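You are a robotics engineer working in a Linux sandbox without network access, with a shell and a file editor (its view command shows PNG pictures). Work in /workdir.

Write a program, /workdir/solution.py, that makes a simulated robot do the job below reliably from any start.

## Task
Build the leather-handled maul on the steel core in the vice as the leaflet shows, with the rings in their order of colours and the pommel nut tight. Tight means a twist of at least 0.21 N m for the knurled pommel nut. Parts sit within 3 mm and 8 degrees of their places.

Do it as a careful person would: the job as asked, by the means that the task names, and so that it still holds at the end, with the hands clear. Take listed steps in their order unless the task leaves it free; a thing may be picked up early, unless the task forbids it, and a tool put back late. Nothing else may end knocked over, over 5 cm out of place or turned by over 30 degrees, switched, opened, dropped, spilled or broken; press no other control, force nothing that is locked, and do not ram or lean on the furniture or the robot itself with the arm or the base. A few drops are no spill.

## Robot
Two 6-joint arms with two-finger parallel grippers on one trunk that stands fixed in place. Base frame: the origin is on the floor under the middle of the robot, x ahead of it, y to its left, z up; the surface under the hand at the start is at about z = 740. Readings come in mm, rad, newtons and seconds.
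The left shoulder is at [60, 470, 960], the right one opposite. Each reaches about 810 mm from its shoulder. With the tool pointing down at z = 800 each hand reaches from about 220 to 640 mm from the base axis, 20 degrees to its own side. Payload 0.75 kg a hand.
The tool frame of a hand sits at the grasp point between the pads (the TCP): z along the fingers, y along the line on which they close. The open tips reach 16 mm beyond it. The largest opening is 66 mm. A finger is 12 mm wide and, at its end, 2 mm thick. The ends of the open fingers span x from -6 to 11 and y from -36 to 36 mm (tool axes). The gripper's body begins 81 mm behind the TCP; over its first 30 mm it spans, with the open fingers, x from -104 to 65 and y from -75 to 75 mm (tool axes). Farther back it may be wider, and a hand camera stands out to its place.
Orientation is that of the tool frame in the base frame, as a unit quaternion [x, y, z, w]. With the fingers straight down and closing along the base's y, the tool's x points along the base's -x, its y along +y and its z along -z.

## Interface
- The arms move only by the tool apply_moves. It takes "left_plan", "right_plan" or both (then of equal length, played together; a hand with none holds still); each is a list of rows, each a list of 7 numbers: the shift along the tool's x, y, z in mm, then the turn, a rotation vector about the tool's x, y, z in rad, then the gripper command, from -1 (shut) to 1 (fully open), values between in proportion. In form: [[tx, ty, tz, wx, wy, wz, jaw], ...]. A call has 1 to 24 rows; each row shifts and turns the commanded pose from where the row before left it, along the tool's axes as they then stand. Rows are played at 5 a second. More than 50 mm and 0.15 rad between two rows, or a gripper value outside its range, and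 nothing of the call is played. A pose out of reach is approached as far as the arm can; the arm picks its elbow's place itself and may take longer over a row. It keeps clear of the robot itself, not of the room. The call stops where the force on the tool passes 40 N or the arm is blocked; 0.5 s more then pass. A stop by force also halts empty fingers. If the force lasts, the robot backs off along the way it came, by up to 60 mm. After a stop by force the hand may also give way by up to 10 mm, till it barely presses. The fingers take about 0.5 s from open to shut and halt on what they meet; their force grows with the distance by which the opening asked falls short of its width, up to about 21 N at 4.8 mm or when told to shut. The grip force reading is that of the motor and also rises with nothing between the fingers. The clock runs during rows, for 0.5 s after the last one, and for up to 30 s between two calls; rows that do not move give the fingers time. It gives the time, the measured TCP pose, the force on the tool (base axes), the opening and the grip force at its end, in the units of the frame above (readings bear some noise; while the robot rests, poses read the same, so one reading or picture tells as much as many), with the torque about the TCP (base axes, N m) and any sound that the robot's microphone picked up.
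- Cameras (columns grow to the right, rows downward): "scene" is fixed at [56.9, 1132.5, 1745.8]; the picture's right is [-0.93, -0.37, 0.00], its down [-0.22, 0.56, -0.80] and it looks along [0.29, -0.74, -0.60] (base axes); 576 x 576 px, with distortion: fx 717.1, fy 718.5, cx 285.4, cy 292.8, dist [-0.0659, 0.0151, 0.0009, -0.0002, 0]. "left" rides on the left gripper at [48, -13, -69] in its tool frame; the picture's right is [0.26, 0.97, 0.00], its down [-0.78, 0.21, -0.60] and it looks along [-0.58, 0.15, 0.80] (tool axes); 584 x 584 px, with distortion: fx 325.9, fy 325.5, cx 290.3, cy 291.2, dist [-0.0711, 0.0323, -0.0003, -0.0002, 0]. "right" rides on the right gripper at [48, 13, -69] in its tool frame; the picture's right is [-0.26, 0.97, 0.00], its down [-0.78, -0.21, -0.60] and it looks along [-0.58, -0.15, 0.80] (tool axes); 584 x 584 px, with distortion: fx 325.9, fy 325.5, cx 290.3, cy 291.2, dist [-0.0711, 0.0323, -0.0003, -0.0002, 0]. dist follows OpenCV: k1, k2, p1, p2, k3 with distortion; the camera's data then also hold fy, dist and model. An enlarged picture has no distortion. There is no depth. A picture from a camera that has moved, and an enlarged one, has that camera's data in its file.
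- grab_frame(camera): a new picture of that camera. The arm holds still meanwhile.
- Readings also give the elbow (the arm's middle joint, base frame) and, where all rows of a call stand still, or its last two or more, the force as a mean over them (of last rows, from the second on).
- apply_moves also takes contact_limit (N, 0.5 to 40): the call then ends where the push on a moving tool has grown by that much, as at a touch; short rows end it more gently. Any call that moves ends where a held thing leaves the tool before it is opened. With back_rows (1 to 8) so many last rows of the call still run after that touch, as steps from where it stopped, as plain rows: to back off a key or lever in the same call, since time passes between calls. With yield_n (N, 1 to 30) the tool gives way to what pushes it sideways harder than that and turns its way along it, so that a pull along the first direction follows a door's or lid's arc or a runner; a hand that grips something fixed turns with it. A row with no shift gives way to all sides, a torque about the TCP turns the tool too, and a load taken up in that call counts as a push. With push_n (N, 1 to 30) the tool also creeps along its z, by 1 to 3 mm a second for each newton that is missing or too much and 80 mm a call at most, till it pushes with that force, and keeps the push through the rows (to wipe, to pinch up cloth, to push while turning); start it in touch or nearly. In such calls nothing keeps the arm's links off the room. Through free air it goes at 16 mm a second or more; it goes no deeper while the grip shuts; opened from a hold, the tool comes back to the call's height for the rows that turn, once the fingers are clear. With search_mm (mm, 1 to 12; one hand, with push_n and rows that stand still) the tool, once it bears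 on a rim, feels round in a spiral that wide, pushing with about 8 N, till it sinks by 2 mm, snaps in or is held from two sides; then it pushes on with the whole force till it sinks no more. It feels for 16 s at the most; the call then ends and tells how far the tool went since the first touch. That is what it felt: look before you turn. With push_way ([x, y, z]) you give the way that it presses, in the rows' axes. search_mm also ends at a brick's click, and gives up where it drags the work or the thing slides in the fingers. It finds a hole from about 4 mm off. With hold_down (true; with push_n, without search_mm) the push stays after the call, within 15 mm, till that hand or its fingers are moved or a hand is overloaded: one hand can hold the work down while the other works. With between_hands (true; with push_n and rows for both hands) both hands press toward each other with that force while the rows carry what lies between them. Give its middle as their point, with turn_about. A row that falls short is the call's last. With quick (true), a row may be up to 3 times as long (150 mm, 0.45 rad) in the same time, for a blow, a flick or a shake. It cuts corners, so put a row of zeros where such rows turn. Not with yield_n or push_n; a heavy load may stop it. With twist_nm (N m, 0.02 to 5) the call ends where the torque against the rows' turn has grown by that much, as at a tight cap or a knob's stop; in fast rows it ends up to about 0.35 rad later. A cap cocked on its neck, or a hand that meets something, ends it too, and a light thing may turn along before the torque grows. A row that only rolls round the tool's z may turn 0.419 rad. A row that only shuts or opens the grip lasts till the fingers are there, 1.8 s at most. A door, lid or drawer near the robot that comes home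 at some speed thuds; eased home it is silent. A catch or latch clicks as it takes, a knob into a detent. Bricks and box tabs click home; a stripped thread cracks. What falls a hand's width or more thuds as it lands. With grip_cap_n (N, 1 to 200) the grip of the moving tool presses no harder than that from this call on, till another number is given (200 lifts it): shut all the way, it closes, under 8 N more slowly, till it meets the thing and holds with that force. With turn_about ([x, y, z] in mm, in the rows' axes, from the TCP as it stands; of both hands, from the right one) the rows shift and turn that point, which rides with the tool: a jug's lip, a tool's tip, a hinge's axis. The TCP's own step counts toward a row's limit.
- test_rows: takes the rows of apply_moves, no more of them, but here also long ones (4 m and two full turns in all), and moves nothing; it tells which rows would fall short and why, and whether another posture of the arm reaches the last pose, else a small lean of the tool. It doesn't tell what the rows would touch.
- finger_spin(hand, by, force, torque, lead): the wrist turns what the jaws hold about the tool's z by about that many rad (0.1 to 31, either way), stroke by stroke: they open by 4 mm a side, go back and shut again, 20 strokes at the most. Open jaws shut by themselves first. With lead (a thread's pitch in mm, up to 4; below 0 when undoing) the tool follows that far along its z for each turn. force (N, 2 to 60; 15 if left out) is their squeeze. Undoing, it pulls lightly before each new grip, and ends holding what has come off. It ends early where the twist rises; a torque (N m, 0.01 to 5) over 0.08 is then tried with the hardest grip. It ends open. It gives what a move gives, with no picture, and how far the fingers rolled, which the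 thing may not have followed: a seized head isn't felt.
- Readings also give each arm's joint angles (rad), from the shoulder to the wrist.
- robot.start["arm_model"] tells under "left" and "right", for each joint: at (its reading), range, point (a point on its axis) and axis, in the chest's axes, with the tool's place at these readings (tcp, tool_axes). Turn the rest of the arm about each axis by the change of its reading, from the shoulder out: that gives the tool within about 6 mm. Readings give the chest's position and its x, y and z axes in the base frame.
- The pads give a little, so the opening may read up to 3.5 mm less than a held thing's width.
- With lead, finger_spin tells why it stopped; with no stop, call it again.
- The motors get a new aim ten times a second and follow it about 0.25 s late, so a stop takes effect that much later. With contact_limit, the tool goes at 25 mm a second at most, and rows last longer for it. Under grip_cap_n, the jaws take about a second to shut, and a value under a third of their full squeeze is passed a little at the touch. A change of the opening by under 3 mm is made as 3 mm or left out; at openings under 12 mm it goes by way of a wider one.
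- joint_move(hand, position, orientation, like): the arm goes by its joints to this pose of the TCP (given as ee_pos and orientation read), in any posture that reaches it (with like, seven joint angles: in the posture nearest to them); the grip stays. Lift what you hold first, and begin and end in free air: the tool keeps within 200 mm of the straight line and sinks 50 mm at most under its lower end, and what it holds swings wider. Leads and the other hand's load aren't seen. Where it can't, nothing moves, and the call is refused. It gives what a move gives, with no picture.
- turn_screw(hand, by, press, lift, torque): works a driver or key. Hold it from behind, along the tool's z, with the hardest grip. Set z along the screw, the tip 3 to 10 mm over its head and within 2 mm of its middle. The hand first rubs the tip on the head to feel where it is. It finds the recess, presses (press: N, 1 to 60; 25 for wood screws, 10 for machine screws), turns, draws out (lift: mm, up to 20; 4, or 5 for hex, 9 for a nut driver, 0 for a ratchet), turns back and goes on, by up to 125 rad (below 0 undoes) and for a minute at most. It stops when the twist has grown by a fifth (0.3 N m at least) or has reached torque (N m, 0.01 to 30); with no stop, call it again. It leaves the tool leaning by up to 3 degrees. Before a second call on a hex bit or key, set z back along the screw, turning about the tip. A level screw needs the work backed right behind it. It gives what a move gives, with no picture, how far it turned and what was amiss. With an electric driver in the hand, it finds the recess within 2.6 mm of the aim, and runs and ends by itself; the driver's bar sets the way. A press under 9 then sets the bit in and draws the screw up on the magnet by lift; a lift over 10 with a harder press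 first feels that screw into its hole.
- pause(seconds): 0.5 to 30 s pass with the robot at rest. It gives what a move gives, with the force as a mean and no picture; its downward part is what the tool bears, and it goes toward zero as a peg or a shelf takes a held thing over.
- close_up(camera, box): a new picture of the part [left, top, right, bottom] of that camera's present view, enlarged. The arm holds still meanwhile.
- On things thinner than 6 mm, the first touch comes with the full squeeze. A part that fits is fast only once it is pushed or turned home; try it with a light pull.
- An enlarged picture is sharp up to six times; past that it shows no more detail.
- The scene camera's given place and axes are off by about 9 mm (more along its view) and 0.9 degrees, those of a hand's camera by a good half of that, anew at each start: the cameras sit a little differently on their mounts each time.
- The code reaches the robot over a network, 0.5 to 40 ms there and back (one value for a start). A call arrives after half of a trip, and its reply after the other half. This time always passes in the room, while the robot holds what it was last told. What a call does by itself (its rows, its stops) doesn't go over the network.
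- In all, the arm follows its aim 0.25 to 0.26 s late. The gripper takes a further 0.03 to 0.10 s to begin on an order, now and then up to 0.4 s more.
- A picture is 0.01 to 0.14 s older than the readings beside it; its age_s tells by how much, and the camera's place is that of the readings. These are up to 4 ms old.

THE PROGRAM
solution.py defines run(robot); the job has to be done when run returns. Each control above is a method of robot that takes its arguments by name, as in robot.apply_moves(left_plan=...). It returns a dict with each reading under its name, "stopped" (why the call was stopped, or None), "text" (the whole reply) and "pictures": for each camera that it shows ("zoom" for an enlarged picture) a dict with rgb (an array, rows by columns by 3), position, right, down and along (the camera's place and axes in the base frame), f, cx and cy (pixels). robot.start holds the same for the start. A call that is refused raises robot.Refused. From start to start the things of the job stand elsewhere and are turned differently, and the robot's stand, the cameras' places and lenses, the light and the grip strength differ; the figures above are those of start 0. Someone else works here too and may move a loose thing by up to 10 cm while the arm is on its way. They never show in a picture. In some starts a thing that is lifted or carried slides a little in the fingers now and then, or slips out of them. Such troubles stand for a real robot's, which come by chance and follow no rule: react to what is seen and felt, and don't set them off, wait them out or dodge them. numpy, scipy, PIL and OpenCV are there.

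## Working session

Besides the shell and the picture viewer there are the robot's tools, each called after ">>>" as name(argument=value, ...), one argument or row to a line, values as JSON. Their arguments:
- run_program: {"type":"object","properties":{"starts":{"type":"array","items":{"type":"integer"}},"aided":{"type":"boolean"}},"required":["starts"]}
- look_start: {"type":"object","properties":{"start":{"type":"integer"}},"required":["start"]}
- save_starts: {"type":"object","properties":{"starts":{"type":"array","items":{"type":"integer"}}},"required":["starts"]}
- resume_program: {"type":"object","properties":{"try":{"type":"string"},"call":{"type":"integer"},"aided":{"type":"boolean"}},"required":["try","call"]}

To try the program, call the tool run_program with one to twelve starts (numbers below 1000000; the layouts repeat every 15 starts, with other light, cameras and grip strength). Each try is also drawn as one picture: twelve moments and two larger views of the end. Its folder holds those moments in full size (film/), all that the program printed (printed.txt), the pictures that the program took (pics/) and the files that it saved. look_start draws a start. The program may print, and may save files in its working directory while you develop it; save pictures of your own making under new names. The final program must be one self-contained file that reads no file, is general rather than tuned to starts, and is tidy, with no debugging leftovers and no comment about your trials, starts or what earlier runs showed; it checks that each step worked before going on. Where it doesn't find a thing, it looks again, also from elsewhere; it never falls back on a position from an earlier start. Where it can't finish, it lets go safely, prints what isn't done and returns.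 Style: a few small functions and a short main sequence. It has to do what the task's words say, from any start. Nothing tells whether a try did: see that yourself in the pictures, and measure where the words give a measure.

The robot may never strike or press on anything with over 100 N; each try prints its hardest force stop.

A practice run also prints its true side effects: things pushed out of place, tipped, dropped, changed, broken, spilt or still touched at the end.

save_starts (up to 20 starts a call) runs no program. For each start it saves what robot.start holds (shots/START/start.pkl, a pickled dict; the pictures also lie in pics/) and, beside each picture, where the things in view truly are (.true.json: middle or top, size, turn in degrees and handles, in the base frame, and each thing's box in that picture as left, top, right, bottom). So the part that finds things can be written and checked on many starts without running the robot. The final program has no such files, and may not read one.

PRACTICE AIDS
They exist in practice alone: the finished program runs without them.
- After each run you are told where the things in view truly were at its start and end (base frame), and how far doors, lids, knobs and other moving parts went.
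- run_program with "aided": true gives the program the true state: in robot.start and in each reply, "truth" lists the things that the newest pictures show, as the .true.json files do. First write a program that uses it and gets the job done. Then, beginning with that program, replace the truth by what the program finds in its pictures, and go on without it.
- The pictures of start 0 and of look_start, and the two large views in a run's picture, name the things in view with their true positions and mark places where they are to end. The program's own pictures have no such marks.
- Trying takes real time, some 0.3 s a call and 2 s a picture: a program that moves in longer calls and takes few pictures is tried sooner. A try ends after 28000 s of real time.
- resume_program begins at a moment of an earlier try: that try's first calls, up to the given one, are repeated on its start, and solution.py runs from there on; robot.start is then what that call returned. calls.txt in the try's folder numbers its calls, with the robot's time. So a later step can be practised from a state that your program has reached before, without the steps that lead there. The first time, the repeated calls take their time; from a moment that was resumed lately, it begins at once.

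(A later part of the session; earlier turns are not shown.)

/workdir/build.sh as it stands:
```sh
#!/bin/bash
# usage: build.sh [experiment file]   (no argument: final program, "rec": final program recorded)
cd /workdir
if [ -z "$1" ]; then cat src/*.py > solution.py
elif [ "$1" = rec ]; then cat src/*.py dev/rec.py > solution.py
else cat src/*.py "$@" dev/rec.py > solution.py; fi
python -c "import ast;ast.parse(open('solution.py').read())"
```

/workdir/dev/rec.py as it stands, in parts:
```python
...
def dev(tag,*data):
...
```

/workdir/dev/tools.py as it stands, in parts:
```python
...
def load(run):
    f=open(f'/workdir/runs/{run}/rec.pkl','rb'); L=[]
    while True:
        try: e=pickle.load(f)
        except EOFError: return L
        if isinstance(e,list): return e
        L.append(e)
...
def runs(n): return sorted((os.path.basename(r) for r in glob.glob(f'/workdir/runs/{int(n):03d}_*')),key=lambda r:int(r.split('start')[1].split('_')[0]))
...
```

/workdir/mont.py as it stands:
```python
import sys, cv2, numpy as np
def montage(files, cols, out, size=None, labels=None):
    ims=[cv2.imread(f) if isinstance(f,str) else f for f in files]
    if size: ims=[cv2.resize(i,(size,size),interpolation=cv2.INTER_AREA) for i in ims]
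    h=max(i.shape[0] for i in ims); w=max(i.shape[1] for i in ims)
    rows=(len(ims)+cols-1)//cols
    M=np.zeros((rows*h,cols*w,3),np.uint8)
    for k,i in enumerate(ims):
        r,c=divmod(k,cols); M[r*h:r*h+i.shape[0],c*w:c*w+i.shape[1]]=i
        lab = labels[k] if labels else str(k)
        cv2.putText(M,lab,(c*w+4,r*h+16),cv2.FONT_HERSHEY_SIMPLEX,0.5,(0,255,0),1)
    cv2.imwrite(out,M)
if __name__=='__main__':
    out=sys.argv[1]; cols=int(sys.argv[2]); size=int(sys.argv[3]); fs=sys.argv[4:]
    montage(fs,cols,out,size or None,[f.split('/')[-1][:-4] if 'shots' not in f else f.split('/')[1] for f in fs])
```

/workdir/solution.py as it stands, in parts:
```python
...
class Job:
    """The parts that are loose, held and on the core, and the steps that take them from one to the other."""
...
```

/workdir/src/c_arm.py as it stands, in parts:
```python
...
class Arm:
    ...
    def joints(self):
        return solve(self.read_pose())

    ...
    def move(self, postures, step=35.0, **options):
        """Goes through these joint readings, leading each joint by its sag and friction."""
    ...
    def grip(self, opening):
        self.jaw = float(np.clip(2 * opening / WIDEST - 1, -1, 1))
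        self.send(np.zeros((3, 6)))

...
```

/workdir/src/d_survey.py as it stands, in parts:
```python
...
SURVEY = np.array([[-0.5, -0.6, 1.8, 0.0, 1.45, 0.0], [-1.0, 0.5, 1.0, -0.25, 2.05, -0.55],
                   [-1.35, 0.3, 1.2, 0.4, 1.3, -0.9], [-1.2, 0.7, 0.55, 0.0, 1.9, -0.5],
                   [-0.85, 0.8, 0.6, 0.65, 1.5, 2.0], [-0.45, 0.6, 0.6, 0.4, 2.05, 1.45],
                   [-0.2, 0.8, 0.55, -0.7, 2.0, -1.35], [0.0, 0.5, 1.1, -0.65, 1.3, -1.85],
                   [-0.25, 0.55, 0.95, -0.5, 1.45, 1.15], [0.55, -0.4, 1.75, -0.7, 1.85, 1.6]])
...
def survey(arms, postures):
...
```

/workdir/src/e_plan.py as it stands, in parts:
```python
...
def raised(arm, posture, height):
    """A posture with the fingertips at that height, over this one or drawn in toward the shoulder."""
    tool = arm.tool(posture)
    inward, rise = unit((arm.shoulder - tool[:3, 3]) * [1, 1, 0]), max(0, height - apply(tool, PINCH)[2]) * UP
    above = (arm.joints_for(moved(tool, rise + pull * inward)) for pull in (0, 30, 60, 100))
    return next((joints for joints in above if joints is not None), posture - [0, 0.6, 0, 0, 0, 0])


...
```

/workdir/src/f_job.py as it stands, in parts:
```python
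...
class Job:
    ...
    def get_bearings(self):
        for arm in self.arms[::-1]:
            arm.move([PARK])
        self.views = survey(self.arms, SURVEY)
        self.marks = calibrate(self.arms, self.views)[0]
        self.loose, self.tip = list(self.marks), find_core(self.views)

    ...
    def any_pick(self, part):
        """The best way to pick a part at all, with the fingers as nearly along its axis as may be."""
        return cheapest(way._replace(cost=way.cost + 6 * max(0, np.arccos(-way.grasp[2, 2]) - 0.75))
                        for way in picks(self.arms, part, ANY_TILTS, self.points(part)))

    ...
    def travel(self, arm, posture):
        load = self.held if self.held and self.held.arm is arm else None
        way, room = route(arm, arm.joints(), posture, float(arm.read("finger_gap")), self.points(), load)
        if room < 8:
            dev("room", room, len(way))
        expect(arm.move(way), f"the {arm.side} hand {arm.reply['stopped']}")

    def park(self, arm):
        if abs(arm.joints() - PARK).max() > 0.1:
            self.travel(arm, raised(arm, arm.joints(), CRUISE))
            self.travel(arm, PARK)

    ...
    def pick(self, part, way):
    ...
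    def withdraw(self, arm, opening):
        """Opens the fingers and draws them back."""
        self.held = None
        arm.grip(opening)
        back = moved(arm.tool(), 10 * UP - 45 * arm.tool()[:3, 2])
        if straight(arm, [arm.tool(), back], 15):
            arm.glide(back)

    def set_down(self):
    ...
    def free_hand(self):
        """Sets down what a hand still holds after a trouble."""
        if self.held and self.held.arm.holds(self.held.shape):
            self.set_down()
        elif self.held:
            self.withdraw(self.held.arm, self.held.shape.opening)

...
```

```bash
cd /workdir; cat src/f_job.py
```

```text
# ---------------------------------------------------------------- the job

TILTS = np.radians([20, 30, 40, 46, 50])  # of the fingers to a part that is to go on the core
ANY_TILTS = np.radians(np.arange(-175, 180, 10))
LEANS = np.radians(sorted(range(-180, 181, 12), key=abs))  # of a part that is set down
TURNING, TURNING_GAP = grasp_at(11.5, np.radians(28)), 48
TWIST = 0.26  # N m, with a margin over the 0.21 asked for


class Job:
    """The parts that are loose, held and on the core, and the steps that take them from one to the other."""

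    def __init__(self, robot):
        self.arms = [Arm(robot, side) for side in ("left", "right")]
        self.loose, self.stack, self.marks, self.views, self.held, self.tip = [], [], [], [], None, None

    def seat(self, number=None):
        """The frame that the leaflet's part of that number, or else the next one, has in the maul."""
        below = LEAFLET[:len(self.stack) if number is None else number]
        return upright(np.r_[self.tip[:2], COLLAR_TOP + sum(SHAPES[kind].height for kind in below)])

    def points(self, without=None):
        return obstacles(self.tip, [part for part in self.loose + self.stack if part is not without])

    def on_core(self, pose):
        return np.linalg.norm(pose[:2, 3] - self.tip[:2]) < 7 and pose[2, 3] < self.tip[2] + 1

    # ------------------------------------------------------------ looking

    def get_bearings(self):
        for arm in self.arms[::-1]:
            arm.move([PARK])
        self.views = survey(self.arms, SURVEY)
        self.marks = calibrate(self.arms, self.views)[0]
        self.loose, self.tip = list(self.marks), find_core(self.views)

    def find_missing(self, shift):
        """Looks all over for the parts that are not accounted for, from postures shifted by that much."""
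        missing = Counter(LEAFLET) - Counter(part.kind for part in self.loose + self.stack)
        if not missing:
            return
        for arm in self.arms:
            self.park(arm)
        views = survey(self.arms, SURVEY + shift)
        dev("missing", list(missing.elements()))
        for kind in missing.elements():
            pose = find_anyhow(views, kind, self.loose + self.stack, self.tip, self.seat())
            dev("found", kind, pose)
            if pose is not None:
                self.loose.append(Part(kind, pose))

    def see(self, arm, shape, pose, reach):
        """Looks closely for a part in about that pose. Gives the picture, the pose, and whether the part is there."""
        view = arm.close_look(apply(pose, shape.height / 2 * UP), np.hypot(shape.radius, shape.height / 2) + 21)
        pose = fit_outline([view], shape, pose, reach)
        return view, pose, distinctness([view], shape, pose)

    def sight(self, arm, part):
        """Places a loose part from close by. One that has not moved since the survey refines the calibration."""
        view, pose, there = self.see(arm, part.shape, part.pose, [7, 7, 0, 0, 0] if part.stands() else [3, 3, 3, 2, 2])
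        dev("sight", part.kind, pose[:2, 3] - part.foot[:2], there, 1.0)
        if there < 1.6:
            self.loose.remove(part)
            raise Trouble(f"the {part.kind} is not where it was")
        if part.sightings and np.linalg.norm(pose[:3, 3] - part.foot) < 4:
            part.sightings.append(Sighting(view, "close", 1.0, view.flat(view.pixels(apply(pose, part.shape.height * UP)))[0]))
            adjust(self.arms, self.marks, 0.6)
            for seen in self.views + [view]:
                seen.locate()
            self.tip = best_near(core_score(self.views, tip_outline, 0.3), self.tip, [1.5, 1.5, 1.5], 3)[0]
            return fit_outline([view], part.shape, part.pose, [3, 3, 0, 0, 0])
        return pose

    def check_grasp(self):
        """Sees how the held part sits in the fingers now. True where it has kept its place in them."""
        part = self.held
        expect(part.arm.holds(part.shape), f"the {part.kind} has left the fingers")
        before = part.in_hand()
        _, pose, there = self.see(part.arm, part.shape, before, [6, 1.5, 6, 0, 9])
        change = np.linalg.inv(before) @ pose
        dev("grasp", change[:3, 3], np.degrees(change[0, 2]), there)
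        part.grasp = part.grasp @ (change if abs(change[0, 2]) > 0.04 else upright(change[:3, 3]))
        return np.linalg.norm(change[:3, 3]) < 4 and abs(change[0, 2]) < 0.07

    def confirm(self, arm, kind):
        """Counts the part as built in once it is seen on its seat."""
        _, pose, there = self.see(arm, SHAPES[kind], self.seat(), [1.5, 1.5, 6, 0, 0])
        dev("seat", pose[:3, 3] - self.seat()[:3, 3], there)
        expect(there > 1.3 and abs(pose[2, 3] - self.seat()[2, 3]) < 3, f"the {kind} is not on its seat")
        self.stack.append(Part(kind, self.seat()))

    # ------------------------------------------------------------ planning

    def way_onto_core(self, arm, part, grasp):
        if part.kind == "nut":
            first, angle = sweep(arm, self.tip, grasp)
            goal = holding(upright(self.tip), first, grasp)
            hover = moved(goal, 25 * UP)
            if angle < 1 or arm.joints_for(hover) is None:
                return None
            return Approach(2 - angle + abs(grasp[0, 2] - TURNING[0, 2]), arm, grasp, goal, hover)
        pose = moved(self.seat(), 12 * UP)
        return approach(arm, pose, grasp, self.tip[2] + 25 - pose[2, 3], 0, part.shape.opening,
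                        obstacles(self.tip, [other for other in self.loose if other is not part]))

    def direct_pick(self, part):
        """The best way to pick a part such that it can go straight on the core, if there is one."""
        ways = picks(self.arms, part, TILTS, self.points(part)) if part.stands() else []
        onward = [self.way_onto_core(way.arm, part, way.grasp) for way in ways]
        return cheapest(way._replace(cost=way.cost + then.cost) for way, then in zip(ways, onward) if then)

    def any_pick(self, part):
        """The best way to pick a part at all, with the fingers as nearly along its axis as may be."""
        return cheapest(way._replace(cost=way.cost + 6 * max(0, np.arccos(-way.grasp[2, 2]) - 0.75))
                        for way in picks(self.arms, part, ANY_TILTS, self.points(part)))

    def hemmed_in(self, part):
        """True where the parts that go on the core before this one would keep the hands from it."""
        number = len(LEAFLET) - 1 - LEAFLET[::-1].index(part.kind)
        built = [Part(kind, self.seat(before)) for before, kind in enumerate(LEAFLET[:number])]
        left = [other for other in self.loose if other is not part and other.kind in LEAFLET[number:]]
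        then, now = (cheapest(picks(self.arms, part, TILTS, obstacles(self.tip, others))) for others in (built + left, left))
        return now and (not then or then.cost > max(6, now.cost + 3))

    def free_spots(self, part):
        """Clear places on the bench from where the part could go straight on the core."""
        spots = np.array([[x, y, BENCH] for x in range(290, 620, 20) for y in range(-350, 351, 20)], float)
        room = np.linalg.norm(spots[:, None, :2] - self.points()[:, :2], axis=2).min(1) - part.shape.radius
        handy = np.linalg.norm(spots[:, :2] - [340, self.tip[1] / 2], axis=1) - 4 * np.minimum(room, 70)
        chosen = []
        for spot in spots[handy.argsort()][room[handy.argsort()] > 25]:
            if all(np.linalg.norm(spot - other) > 55 for other in chosen):
                chosen.append(spot)
        ways = [self.direct_pick(Part(part.kind, upright(spot))) for spot in chosen[:14]]
        return [spot for spot, way in zip(chosen, ways) if way and way.cost < 4]

    def way_onto_bench(self, part):
        """The way to set a held part down upright, or else as nearly so as the arm can."""
        spots, points = self.free_spots(part) + [np.r_[part.foot[:2], BENCH]], self.points()
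        for lean in LEANS:
            rest = moved(resting(part.shape, turn([0, lean, 0])), 12 * UP * (1 < abs(lean) < 1.3))
            ways = [approach(part.arm, upright(spot), part.grasp @ np.linalg.inv(rest), 45, 0, part.shape.opening, points)
                    for spot in spots]
            if any(ways):
                return cheapest(ways[:-1]) or ways[-1]
        raise Trouble(f"the {part.kind} cannot be set down as it is held")

    # ------------------------------------------------------------ moving

    def travel(self, arm, posture):
        load = self.held if self.held and self.held.arm is arm else None
        way, room = route(arm, arm.joints(), posture, float(arm.read("finger_gap")), self.points(), load)
        if room < 8:
            dev("room", room, len(way))
        expect(arm.move(way), f"the {arm.side} hand {arm.reply['stopped']}")

    def park(self, arm):
        if abs(arm.joints() - PARK).max() > 0.1:
            self.travel(arm, raised(arm, arm.joints(), CRUISE))
            self.travel(arm, PARK)

    def reach(self, way, opening):
        """Parks the other arm and brings the open hand to where that approach begins."""
        self.park(self.arms[1 - self.arms.index(way.arm)])
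        way.arm.grip(opening)
        self.travel(way.arm, way.arm.joints_for(way.hover))

    def pick(self, part, way):
        arm, seen_from_part = way.arm, np.linalg.inv(part.pose) @ way.goal
        self.reach(way, part.shape.opening)
        goal = self.sight(arm, part) @ seen_from_part
        self.loose.remove(part)
        self.held, part.arm, part.grasp = part, arm, way.grasp
        for pose, tolerance in ((moved(goal, 6 * UP), 2.0), (goal, 1.4)):
            expect(arm.glide(pose), f"the hand met something on its way to the {part.kind}")
            arm.settle(pose, tolerance)
        arm.grip(0)
        part.grasp = np.linalg.inv(arm.tool()) @ goal @ way.grasp
        part.grasp[1, 3] = 0
        dev("pick", arm.side[0], np.degrees(np.arctan2(-way.grasp[0, 2], -way.grasp[2, 2])), part.grasp[:3, 3] - way.grasp[:3, 3], arm.read("finger_gap") - 2 * part.shape.radius)
        expect(arm.holds(part.shape), f"the fingers did not close on the {part.kind}")
        for pose in (moved(goal, 20 * UP), way.hover):
            expect(arm.glide(pose) and arm.holds(part.shape), f"the {part.kind} did not come up")

    def withdraw(self, arm, opening):
        """Opens the fingers and draws them back."""
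        self.held = None
        arm.grip(opening)
        back = moved(arm.tool(), 10 * UP - 45 * arm.tool()[:3, 2])
        if straight(arm, [arm.tool(), back], 15):
            arm.glide(back)

    def set_down(self):
        part, arm = self.held, self.held.arm
        if self.on_core(part.in_hand()):
            self.lift_off()
        way = self.way_onto_bench(part)
        gap = max(0.5, apply(way.goal @ part.grasp, body(part.shape))[:, 2].min() - BENCH)
        self.travel(arm, arm.joints_for(way.hover))
        self.check_grasp()
        goal = moved(way.hover, (BENCH + gap - apply(way.hover @ part.grasp, body(part.shape))[:, 2].min()) * UP)
        arm.glide(moved(goal, 6 * UP))
        arm.settle(goal, 1.5)
        pose = part.in_hand()
        dev("put", np.degrees(np.arccos(pose[2, 2])), pose[:3, 3], gap)
        if pose[2, 2] > 0.97 and arm.holds(part.shape):
            self.loose.append(Part(part.kind, upright(np.r_[pose[:2, 3], BENCH])))
        self.withdraw(arm, part.shape.opening)

    def free_hand(self):
        """Sets down what a hand still holds after a trouble."""
        if self.held and self.held.arm.holds(self.held.shape):
            self.set_down()
        elif self.held:
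            self.withdraw(self.held.arm, self.held.shape.opening)

    def move_aside(self, parts):
        """Moves the first of these parts that a hand can get at to a handier place, and stands it up."""
        for part in parts:
            way = self.any_pick(part)
            if way:
                self.pick(part, way)
                return self.set_down()
        raise Trouble(f"no hand can get at the {parts[0].kind}")

    # ------------------------------------------------------------ assembling

    def depth(self):
        return self.tip[2] - self.held.in_hand()[2, 3]

    def lift_off(self):
        arm = self.held.arm
        arm.glide(moved(arm.tool(), (self.depth() + 15) * UP), 10)

    def set_on_tip(self):
        """Brings the held part over the core and feels it onto the tip."""
        part, arm = self.held, self.held.arm
        for _ in range(3):
            way = self.way_onto_core(arm, part, part.grasp)
            expect(way, f"the {part.kind} cannot go on the core as it is held")
            self.travel(arm, arm.joints_for(way.hover))
            if self.check_grasp():
                break
        above = holding(upright(self.tip + 4 * UP), heading(way.hover), part.grasp)
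        expect(arm.glide(above), f"the {part.kind} did not get to the tip")
        arm.settle(above, 1.5)
        dev("at", part.in_hand()[:3, 3] - self.tip)
        arm.feel_down(4)
        dev("in", part.in_hand()[:3, 3] - self.tip)

    def threaded(self):
        """Feels the held part on past the shoulder under the thread. True where it is seen to be on the core."""
        for _ in range(4):
            if 2.5 < self.depth() < THREAD_LENGTH + 3 and self.held.arm.holds(self.held.shape):
                self.held.arm.feel_down(2.5)
                dev("more", self.depth())
        self.check_grasp()
        pose = self.held.in_hand()
        return self.depth() > THREAD_LENGTH + 2 and pose[2, 2] > 0.99 and self.on_core(pose)

    def slide_on(self):
        part, arm = self.held, self.held.arm
        for _ in range(3):
            self.set_on_tip()
            if self.threaded():
                arm.glide(moved(arm.tool(), (self.seat()[2, 3] + 1.5 - part.in_hand()[2, 3]) * UP), 12)
                dev("end", part.in_hand()[2, 3] - self.seat()[2, 3], arm.reply["stopped"] or "")
                self.withdraw(arm, part.shape.opening)
                return self.confirm(arm, part.kind)
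            self.lift_off()
        raise Trouble(f"the {part.kind} does not go on the core")

    def start_nut(self):
        """Sets the nut on the tip and turns it till a light pull no longer takes it off."""
        part, arm = self.held, self.held.arm
        for _ in range(3):
            self.set_on_tip()
            arm.twist(self.tip, max(1.0, sweep(arm, self.tip, part.grasp)[1]), twist_nm=TWIST)
            tool = arm.tool()
            arm.glide(moved(tool, 8 * UP))
            rise = arm.tool()[2, 3] - tool[2, 3]
            dev("pull", rise, arm.read("ft_force"))
            if rise < 3 and arm.holds(part.shape):
                arm.glide(moved(arm.tool(), -8 * UP))
                self.loose.append(Part("nut", upright(self.tip - 3.5 * UP)))
                return self.withdraw(arm, TURNING_GAP)
            self.lift_off()
        raise Trouble("the nut does not take the thread")

    def stroke(self, arm, foot, most):
        """Grips the nut anew and turns it by that angle at most. Gives the turn made and whether the twist was reached."""
        first, angle = sweep(arm, foot, TURNING)
        back = wrap(first - heading(arm.tool()))
        arm.move([arm.joints_for(holding(upright(foot + 4 * np.sin(np.pi * share) * UP), first - share * back, TURNING))
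                  for share in np.linspace(1, 0, 9)[1:]])
        arm.settle(holding(upright(foot), first, TURNING), 1.5)
        arm.grip(0)
        before, gripped = heading(arm.tool()), arm.holds(SHAPES["nut"])
        firm = gripped and not arm.twist(foot, min(most, angle), twist_nm=TWIST) and "torque" in arm.reply["stopped"]
        turned = wrap(before - heading(arm.tool()))
        arm.grip(TURNING_GAP)
        expect(gripped, "the fingers did not close on the nut")
        return turned, firm

    def screw_down(self, nut):
        """Runs the nut down the thread till three strokes in a row end at the full twist."""
        arm = max(self.arms, key=lambda arm: sweep(arm, self.seat()[:3, 3], TURNING)[1] + sweep(arm, nut.foot, TURNING)[1])
        goal = holding(nut.pose, sweep(arm, nut.foot, TURNING)[0], TURNING)
        self.reach(Approach(0, arm, TURNING, goal, moved(goal, 10 * UP - 45 * goal[:3, 2])), TURNING_GAP)
        self.loose.remove(nut)
        _, pose, there = self.see(arm, nut.shape, nut.pose, [1.5, 1.5, 4, 0, 0])
        dev("nut", pose[:3, 3] - self.tip, there)
        expect(there > 1.3, "the nut is not on the core")
        arm.glide(goal)
        foot, firm_strokes = nut.foot.copy(), 0
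        try:
            for _ in range(50):
                turned, firm = self.stroke(arm, foot, 0.6 if firm_strokes else 2.0)
                foot[2] = max(foot[2] - turned * PITCH / (2 * np.pi), self.seat()[2, 3])
                firm_strokes = firm_strokes + 1 if firm else 0
                dev("turn", turned, firm, foot[2])
                if firm_strokes == 3:
                    break
        finally:
            self.withdraw(arm, TURNING_GAP)
        expect(firm_strokes == 3, "the nut is not tight")
        self.confirm(arm, "nut")

    def advance(self):
        """Does what comes next for the leaflet's next part."""
        kind = LEAFLET[len(self.stack)]
        parts = [part for part in self.loose if part.kind == kind]
        expect(parts, f"no {kind} is in sight")
        lodged = [part for part in parts if self.on_core(part.pose)]
        if lodged and kind == "nut":
            return self.screw_down(lodged[0])
        if lodged and lodged[0].foot[2] < self.seat()[2, 3] + 3:
            self.loose.remove(lodged[0])
            return self.stack.append(Part(kind, self.seat()))
        choices = [(way, part) for part in lodged or parts if (way := self.direct_pick(part))]
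        if not choices:
            return self.move_aside(sorted(self.loose, key=lambda part: np.linalg.norm(part.foot - parts[0].foot))[:4])
        way, part = min(choices, key=lambda choice: choice[0].cost)
        self.pick(part, way)
        return self.start_nut() if kind == "nut" else self.slide_on()

    def build(self):
        """Mounts part after part. After a trouble it frees the hand, looks for what is missing and tries again."""
        in_the_way, tries = [part for part in self.loose if self.hemmed_in(part)], 0
        while len(self.stack) < len(LEAFLET) and tries < 12:
            built = len(self.stack)
            try:
                self.free_hand()
                self.find_missing(0.04 * np.sin(tries * np.arange(1, 7)) * (tries > 2))
                if in_the_way:
                    self.move_aside([in_the_way.pop()])
                else:
                    self.advance()
            except Trouble as trouble:
                print(f"Trouble: {trouble}.")
                dev("trouble")
            tries = 0 if len(self.stack) > built else tries + 1

    def stand_clear(self):
        self.free_hand()
        for arm in self.arms:
            self.park(arm)


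def run(robot):
    job = Job(robot)
    for step in (job.get_bearings, job.build, job.stand_clear):
        try:
            step()
        except (Trouble, robot.Refused) as trouble:
            print(f"Stopped: {trouble}.")
    undone = LEAFLET[len(job.stack):]
    print(f"Not done: {', '.join(undone)}." if undone else "The maul is built and its nut is tight.")
```

```bash
cd /workdir; cat base.py dev/rec.py brief.py show.py calls.py; ls dev; ls runs | tail -30; du -sh runs; df -h . | tail -1
```

```text
import sys,pickle,glob,os,time
for _f in sorted(glob.glob('/workdir/src/*.py')): exec(compile(open(_f).read(),_f,'exec'))
np.set_printoptions(suppress=True,precision=2,linewidth=170)
exec(open('/workdir/dev/tools.py').read())

# ---- development only: record every call
import pickle
class Log:
    def __init__(s): s.f=open('rec.pkl','wb')
    def append(s,e): pickle.dump(e,s.f); s.f.flush()
class Rec:
    def __init__(s,robot):
        s._r=robot; s.Refused=robot.Refused; s.start=robot.start; s.log=Log(); s.log.append(('start',{},s._pack(robot.start))); s.n=0; s.truth=robot.start.get('truth')
    def _pack(s,r):
        r=dict(r)
        r['pictures']={k:{**p,'rgb':cv2.imencode('.png',np.ascontiguousarray(p['rgb']))[1]} for k,p in (r.get('pictures') or {}).items()}
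        return r
    def __getattr__(s,name):
        def f(**k):
            r=getattr(s._r,name)(**k); s.n+=1; s.log.append((name,k,s._pack(r))); s.truth=r.get('truth',s.truth); return r
        return f
    def note(s,tag,data): s.log.append(('note',tag,data))
    def save(s): s.log.f.flush()
_run=run
def run(robot):
    global REC
    REC=Rec(robot)
    try: _run(REC)
    finally: REC.save()
def f(x): return np.round(np.array(x,float),1).tolist()
import sys
def dev(tag,*data):
    job=sys._getframe(1).f_locals.get('self')
    if 'REC' not in globals(): return
    REC.note(tag,(REC.n,)+data)
    if tag in('trouble','missing'):
        REC.pause(seconds=3); REC.grab_frame(camera='scene'); REC.note('truth',(REC.n,REC.truth))
    if isinstance(job,Job) and tag in('sight','trouble','seat','missing'):
        st=([a.errors.copy() for a in job.arms],[(p.kind,p.pose) for p in job.loose],job.tip,[(p.kind,p.pose) for p in job.stack]); REC.note('state',(REC.n,st)); pickle.dump(st,open('cal.pkl','wb'))
from base import *
for r in runs(sys.argv[1]):
    LL=load(r); N=[e[1:] for e in LL if e[0]=='note']; L=[e for e in LL if e[0]!='note']; T0={tuple(t['centre'][:2]) for t in L[0][2].get('truth',[])} | {tuple(t['centre'][:2]) for t in things(int(r.split('start')[1].split('_')[0])%15)}
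    print('==',r,'lifts',sum(t=='pick' for t,_ in N)); k=None; turns=[]
    for tag,d in N:
        if tag=='sight':
            k=d[1]
            if np.hypot(*d[2])>3.5 or d[3]<2*d[4]: print('  #%d'%d[0],'sight',k,np.round(d[2],1),'%.1f/%.1f'%d[3:5])
        if tag=='pick': tp=L[d[0]][2]['clock']
        if tag=='grasp' and (np.linalg.norm(d[1])>4 or abs(d[2])>6): print('  #%d'%d[0],'grasp',k,np.round(d[1],1),'%.0fdeg %.1f'%d[2:4])
        if tag=='in' and np.hypot(*d[1][:2])>5: print('  #%d'%d[0],'in',k,np.round(d[1],1))
        if tag=='end' and (abs(d[1])>5 or d[2]): print('  #%d'%d[0],'end',k,round(d[1],1),d[2])
        if tag=='seat' and (abs(d[1][2])>2 or d[2]<7): print('  #%d'%d[0],'seat',k,np.round(d[1],1),round(d[2],1))
        if tag=='room': print('  #%d'%d[0],'room',k,round(d[1],1))
        if tag=='pull': print('  #%d'%d[0],'pull',round(d[1],1),end=' ')
        if tag=='turn': turns.append(d[1:])
        if tag=='trouble':
            rep=L[d[0]][2]; s='left' if 'left_plan' in L[d[0]][1] else 'right'
            print('  #%d'%d[0],'TROUBLE',k,'%.1fs after grip'%(rep['clock']-tp) if 'clock' in rep else '',np.round(rep.get(s+'_ee_pos',0)),str(rep.get('stopped'))[:70])
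        if tag=='truth' and d[1]: print('     moved:',[(kind(t),[round(c) for c in t['centre']],t.get('tilt')) for t in d[1] if kind(t) and tuple(t['centre'][:2]) not in T0 and not(abs(t['centre'][0]-465)<3 and t['centre'][2]>770 and t.get('tilt',0)<3)])
    if turns: print('  turns',len(turns),'total %.1f'%(sum(t[0] for t in turns)/2/np.pi),[('%.2f'%t[0])+'*'*int(t[1]) for t in turns[-6:]])
from base import *
def fmt(x):
    if isinstance(x,(str,bool,np.bool_)) or x is None: return str(x)
    if isinstance(x,np.ndarray): return str(np.round(x,1).tolist()).replace(' ','')
    return '%.1f'%x
for r in runs(sys.argv[1]):
    if len(sys.argv)>2 and sys.argv[2]!='-' and not r.endswith('start'+sys.argv[2]): continue
    a,b=(int(sys.argv[3]),int(sys.argv[4])) if len(sys.argv)>3 else (0,10**9)
    print('==',r); line=''
    for tag,d in notes(r):
        if tag in('state','truth') or not a<=d[0]<=b: continue
        if tag=='sight': print(line); line='#%d'%d[0]
        line+=' |'+tag+(' #%d'%d[0] if tag=='trouble' else '')+' '+' '.join(fmt(x) for x in d[1:])
    print(line)
from base import *
r=runs(sys.argv[1]); r=r[0] if sys.argv[2]=='-' else [x for x in r if x.endswith('start'+sys.argv[2])][0]; a,b=int(sys.argv[3]),int(sys.argv[4])
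LL=load(r); L=[e for e in LL if e[0]!='note']; S=[e[2] for e in LL if e[0]=='note' and e[1]=='state']
class R: start=unpack(L[0][2])
A={s:Arm(R,s) for s in('left','right')}
for i,(n,k,rep) in enumerate(L):
    if not a<=i<=b: continue
    st=([s for s in S if s[0]<=i] or S)[-1 if any(s[0]<=i for s in S) else 0][1]
    if n!='apply_moves': print(i,n,k); continue
    side='left' if 'left_plan' in k else 'right'; arm=A[side]; arm.reply=rep; arm.errors=st[0][side=='right']; rows=np.array(k[side+'_plan'])
    print(i,side[0],len(rows),'j%.2f'%rows[-1,6],{x:y for x,y in k.items() if x in('search_mm','twist_nm')} or '','t%.0f'%rep['clock'],'pinch',np.round(apply(arm.tool(),PINCH),1),'h%.0f'%np.degrees(arm.heading()),'F',arm.read('ft_force').round(),'M',arm.read('moment').round(2),'gap %.1f g%.0f'%(arm.read('finger_gap'),arm.read('grip_force')),rep['stopped'] or '',rep.get('sound') or '')
print('tip',st[2])
e1.py
e_nut1.py
e_nut10.py
e_nut11.py
e_nut12.py
e_nut13.py
e_nut14.py
e_nut2.py
e_nut3.py
e_nut4.py
e_nut5.py
e_nut6.py
e_nut7.py
e_nut8.py
e_nut9.py
e_photo.py
e_pp.py
e_rest.py
e_survey.py
helpers.py
rec.py
tools.py
019_start4
020_start4
021_start4
022_start4
023_start4
024_start4
025_start4
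026_start4
027_start4
028_start4
029_start4
030_start4
031_start4
032_start0
033_start0
034_start0
035_start1
035_start2
035_start4
035_start5
036_start10
036_start11
036_start12
036_start13
036_start14
036_start3
036_start6
036_start7
036_start8
036_start9
2.9G	runs
/dev/vda        252G  4.6G   77G   6% /
```

View /workdir/start0/pics/000_scene.png

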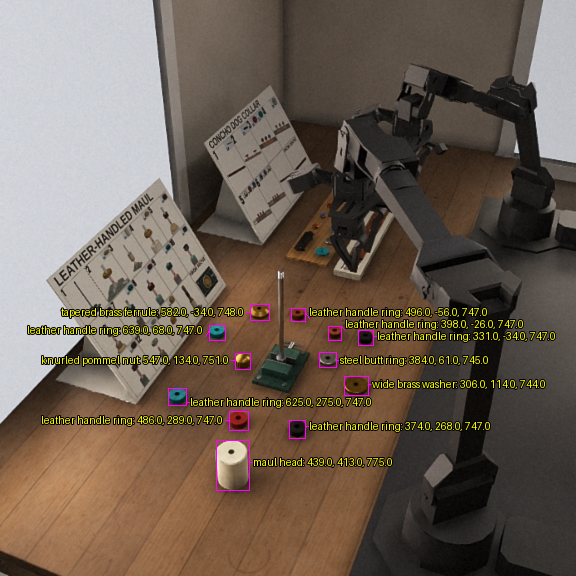

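```bash
cd /workdir; cat dev/tools.py; cat dev/e_rest.py | head -60; cat tplan.py; python - <<'E'
from base import *
r=runs('36')[0]
L=load(r)
t=[e for e in L if e[0]=='note' and e[1]=='truth']
print(r,len(t))
for x in t[0][2][1][:20]: print(x)
E
```

```text
from mont import montage
from cores import things
class R0: start=pickle.load(open('/workdir/shots/0/start.pkl','rb'))
def unpack(r):
    r=dict(r); r['pictures']={k:{**p,'rgb':cv2.imdecode(p['rgb'],1)} for k,p in r['pictures'].items()}; return r
def load(run):
    f=open(f'/workdir/runs/{run}/rec.pkl','rb'); L=[]
    while True:
        try: e=pickle.load(f)
        except EOFError: return L
        if isinstance(e,list): return e
        L.append(e)
def P_(k,p): return Part(k,p if np.ndim(p)==2 else upright(p))
def runs(n): return sorted((os.path.basename(r) for r in glob.glob(f'/workdir/runs/{int(n):03d}_*')),key=lambda r:int(r.split('start')[1].split('_')[0]))
def notes(run,tag=None): return [e[2] if tag else e[1:] for e in load(run) if e[0]=='note' and tag in(None,e[1])]
def views(run,first=0,last=10**9):
    L=[e for e in load(run) if e[0]!='note']
    class R:
        start=unpack(L[0][2])
        def grab_frame(**k): return unpack(cur)
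        close_up=grab_frame
    arms={s:Arm(R,s) for s in('left','right')}; V=[]
    for i,(n,k,cur) in enumerate(L):
        if 'clock' in cur:
            for a in arms.values(): a.reply=cur
        if n in('grab_frame','close_up') and k['camera']!='scene' and first<=i<=last:
            v=arms[k['camera']].look(k.get('box')); v.call=i; v.truth=cur.get('truth'); v.reply=arms[k['camera']].reply; V.append(v)
    return list(arms.values()),V
def calibrated(run,**k):
    A,V=views(run,**k); E,P=pickle.load(open(f'/workdir/runs/{run}/cal.pkl','rb'))[:2]
    for a,e in zip(A,E): a.errors=e
    for v in V: v.locate()
    return A,V,[P_(*p) for p in P]
def kind(t):
    n=t['name']; s=int(t['size'][0])
    if 'handle' in n: return {29:'brown',32:'black',34:'teal',35:'red'}[s]+' ring'
    return {'washer':'washer','head':'head','ferrule':'ferrule','ring':'butt ring','nut':'nut'}.get(n.split()[-1])
def align(P,Q):
    a,b=P.mean(0),Q.mean(0); z=((P-a)@[1,1j]).conj()@((Q-b)@[1,1j]); r=z/abs(z)
    f=lambda X:(lambda w:np.c_[w.real,w.imag]+b)(((np.atleast_2d(X)-a)@[1,1j])*r)
    return f,np.degrees(np.angle(r)),b-a
def bgr(v): return np.ascontiguousarray(v.rgb[...,::-1].astype(np.uint8))
def crop(v,P,half,size=200,pts=None):
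    u=v.pixels(P); k=size/(2*half); M=np.array([[k,0,size/2-k*u[0]],[0,k,size/2-k*u[1]]]); im=cv2.warpAffine(bgr(v),M,(size,size),flags=cv2.INTER_CUBIC if k>1 else cv2.INTER_LINEAR)
    if pts is not None:
        for w in (v.pixels(pts)-u)*k+size/2: cv2.circle(im,(int(w[0]*16),int(w[1]*16)),10,(0,255,0),-1,cv2.LINE_AA,4)
    return im
def trace(run,side,first=0,last=10**9):
    L=[e for e in load(run) if e[0]!='note']
    class R: start=unpack(L[0][2])
    a=Arm(R,side); c0=a.joints()+lead(a.joints(),0); T=chain(c0)[2]; q0=a.joints()
    for i,(n,k,r) in enumerate(L):
        if n=='apply_moves' and side+'_plan' in k:
            for row in k[side+'_plan']: T=T@frame(turn(row[3:6]),row[:3])
            a.reply=r; q=a.joints(); c=solve(T)
            if r['stopped']: T=a.read_pose()
            if first<=i<=last: print(i,len(k[side+'_plan']),'dc',((c-c0)*1e3).round().astype(int),'dq',((q-q0)*1e3).round().astype(int),'lag',((c-q)*1e3).round().astype(int),'F',a.read('ft_force').round())
            c0,q0=c,q
    print(q)
def job_from(run,call=10**9):
    st=[s for s in notes(run,'state') if s[0]<=call][-1][1]
    class R: start=unpack(load(run)[0][2])
    J=Job(R); J.tip=st[2]; J.loose=[P_(*p) for p in st[1]]; J.stack=[P_(*p) for p in st[3]]
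    for a,e in zip(J.arms,st[0]): a.errors=e
    return J
def dev(*a): pass
def culprit(arm,postures,opening,points):
    _,wr,tl=arm.frames(np.array(postures)); finger=FINGER_BOXES+np.tile([0,opening/2,0],2); best=(99,)
    for name,poses,boxes in(('finger',tl,np.r_[finger,finger[:,[0,4,2,3,1,5]]*np.tile([1,-1,1],2)]),('body',tl,BODY_BOXES),('fore',wr,FOREARM_BOXES)):
        l=apply(np.linalg.inv(poses),points)[:,:,None]; d=np.maximum(boxes[:,:3]-l,l-boxes[:,3:]).max(3); i=np.unravel_index(d.argmin(),d.shape)
        best=min(best,(round(d.min()),name,int(i[2]),int(i[0]),points[i[1]].round().tolist()))
    return best
def run(robot):
    a=Arm(robot,'left'); a.move([PARK]); rng=np.random.default_rng(0)
    for i in range(24):
        while True:
            p=np.array([rng.uniform(300,600),rng.uniform(250,450),rng.uniform(880,980)]); T=holding(p,bearing(a,p)+rng.uniform(-1,1),grasp_at(5,rng.choice(TILTS)))
            H=moved(T,35*UP-45*T[:3,2])
            if straight(a,[T,H]): break
        a.move([a.joints_for(H)]); a.glide(T); out=[]
        for k in range(5):
            miss=apply(T,PINCH)-apply(a.tool(),PINCH); out.append(np.linalg.norm(miss))
            if out[-1]<1.0: break
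            a.move([a.joints_for(moved(a.tool(),0.9*miss))])
        print(f(out),end=' ')
from base import *
for s in map(int,sys.argv[1:]) if sys.argv[1:] else range(15):
    t0=time.time(); J=Job(R0); y={0:120,1:170,2:20,3:-30,4:-130,5:-30,6:-30,7:-130,8:20,9:20,10:-130,11:-130,12:170,13:-30,14:-130}[s]
    J.tip=np.array([465,y,989.]); J.loose=[Part(kind(t),upright(np.r_[t['centre'][:2],BENCH])) for t in things(s)]; out=[]
    def aside(p):
        w=J.any_pick(p)
        if not w: out.append('NONE'+str(p.foot[:2])); return False
        J.loose.remove(p); p.arm,p.grasp=w.arm,w.grasp; d=J.way_onto_bench(p); P=d.goal@p.grasp
        out.append('[%s %.1f %s->%s %.0f]'%(p.kind[:5],w.cost,p.foot[:2].astype(int),P[:2,3].astype(int),np.degrees(np.arccos(min(1,P[2,2]))))); J.loose.append(Part(p.kind,upright(np.r_[P[:2,3],BENCH]))); return True
    for p in [p for p in J.loose if J.hemmed_in(p)]: aside(p)
    out.append('|')
    for k in LEAFLET:
        for _ in range(3):
            ch=[(w,p) for p in J.loose if p.kind==k if (w:=J.direct_pick(p))]
            if ch or not aside(next(p for p in J.loose if p.kind==k)): break
        w,p=min(ch,key=lambda c:c[0].cost); out.append('%.1f%s%d'%(w.cost,w.arm.side[0],round(np.degrees(np.arcsin(abs(w.grasp[0,2]))))))
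        J.loose.remove(p); J.stack.append(Part(k,J.seat()))
    print(s,*out,'%.0fs'%(time.time()-t0),flush=True)
036_start3 1
{'name': 'wide brass washer', 'centre': [465.0, -30.0, 778.0], 'size': [48.0, 48.0, 9.0], 'yaw': 90.0, 'tilt': 0, 'foot_top_z': [774.0, 783.0]}
{'name': 'maul head', 'centre': [465.0, -30.0, 818.0], 'size': [54.0, 54.0, 70.0], 'yaw': 131.0, 'tilt': 0, 'foot_top_z': [783.0, 853.0]}
{'name': 'tapered brass ferrule', 'centre': [443.0, -194.0, 748.0], 'size': [44.0, 44.0, 16.0], 'yaw': -178.0, 'tilt': 0, 'foot_top_z': [740.0, 756.0]}
{'name': 'leather handle ring', 'centre': [392.0, -294.0, 747.0], 'size': [29.0, 29.0, 14.0], 'yaw': -6.0, 'tilt': 0, 'foot_top_z': [740.0, 754.0]}
{'name': 'leather handle ring', 'centre': [341.0, -157.0, 747.0], 'size': [32.0, 32.0, 14.0], 'yaw': -4.0, 'tilt': 0, 'foot_top_z': [740.0, 754.0]}
{'name': 'leather handle ring', 'centre': [585.0, -89.0, 747.0], 'size': [34.0, 34.0, 14.0], 'yaw': -150.0, 'tilt': 0, 'foot_top_z': [740.0, 754.0]}
{'name': 'leather handle ring', 'centre': [521.0, -212.0, 747.0], 'size': [35.0, 35.0, 14.0], 'yaw': 104.0, 'tilt': 0, 'foot_top_z': [740.0, 754.0]}
{'name': 'leather handle ring', 'centre': [467.0, 171.0, 747.0], 'size': [34.0, 34.0, 14.0], 'yaw': 106.0, 'tilt': 0, 'foot_top_z': [740.0, 754.0]}
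{'name': 'leather handle ring', 'centre': [540.0, -288.0, 747.0], 'size': [32.0, 32.0, 14.0], 'yaw': -36.0, 'tilt': 0, 'foot_top_z': [740.0, 754.0]}
{'name': 'leather handle ring', 'centre': [479.0, 62.0, 747.0], 'size': [29.0, 29.0, 14.0], 'yaw': 94.0, 'tilt': 0, 'foot_top_z': [740.0, 754.0]}
{'name': 'steel butt ring', 'centre': [434.0, -146.0, 745.0], 'size': [36.0, 36.0, 10.0], 'yaw': -120.0, 'tilt': 0, 'foot_top_z': [740.0, 750.0]}
{'name': 'knurled pommel nut', 'centre': [550.0, 14.0, 751.0], 'size': [30.0, 30.0, 23.0], 'yaw': 153.0, 'tilt': 0, 'foot_top_z': [740.0, 763.0]}
{'name': 'leather rosette', 'centre': [525.0, -455.0, 757.0], 'size': [36.0, 36.0, 3.0], 'yaw': -90.0, 'tilt': 0, 'foot_top_z': [756.0, 759.0]}
{'name': 'sunburst concho', 'centre': [525.0, -515.0, 753.0], 'size': [27.0, 27.0, 11.0], 'yaw': -90.0, 'tilt': 0, 'foot_top_z': [748.0, 759.0]}
{'name': 'leather overlay strip', 'centre': [585.0, -485.0, 757.0], 'size': [98.0, 26.0, 3.0], 'yaw': -90.0, 'tilt': 0, 'foot_top_z': [756.0, 759.0]}
{'name': 'leather rosette', 'centre': [525.0, -575.0, 757.0], 'size': [36.0, 36.0, 3.0], 'yaw': -90.0, 'tilt': 0, 'foot_top_z': [756.0, 759.0]}
```

```bash
cd /workdir; cat > dev/e_drop.py <<'E'
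def run(robot):
    global LEANS
    job=Job(robot); job.get_bearings(); self=job
    rng=np.random.default_rng(int(abs(robot.start['left_ee_pos'][0]*10)))
    for n,i in enumerate(rng.permutation(len(job.loose))[:8]):
        part=job.marks[i]
        try:
            if part not in job.loose: continue
            way=job.any_pick(part)
            if not way: continue
            job.pick(part,way); arm=way.arm
            if n%2:
                LEANS=np.radians([96,-96,90,84] if n%4==1 and part.kind not in('ferrule','nut') else [180,168,156,144,132,120,108,96,-108,-96,84]); job.set_down()
            else:
                job.travel(arm,raised(arm,arm.joints(),rng.uniform(900,1050))); q=arm.joints(); q[4]=np.clip(q[4]+rng.uniform(-.5,0),0.4,2.1); q[5]+=rng.uniform(-.5,.5); arm.move([q]); job.held=None; arm.grip(66)
        except Trouble as t:
            print(part.kind,t)
            try: job.free_hand()
            except Trouble as t: print(t); job.withdraw(job.held.arm,66)
    for arm in job.arms: job.park(arm)
    dev('missing',[])
    survey(job.arms,SURVEY)
    print([(t['name'][-9:],t['tilt']) for t in REC.truth if t.get('tilt',0)>2])
E
./build.sh dev/e_drop.py
```

```text
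(no output)
```

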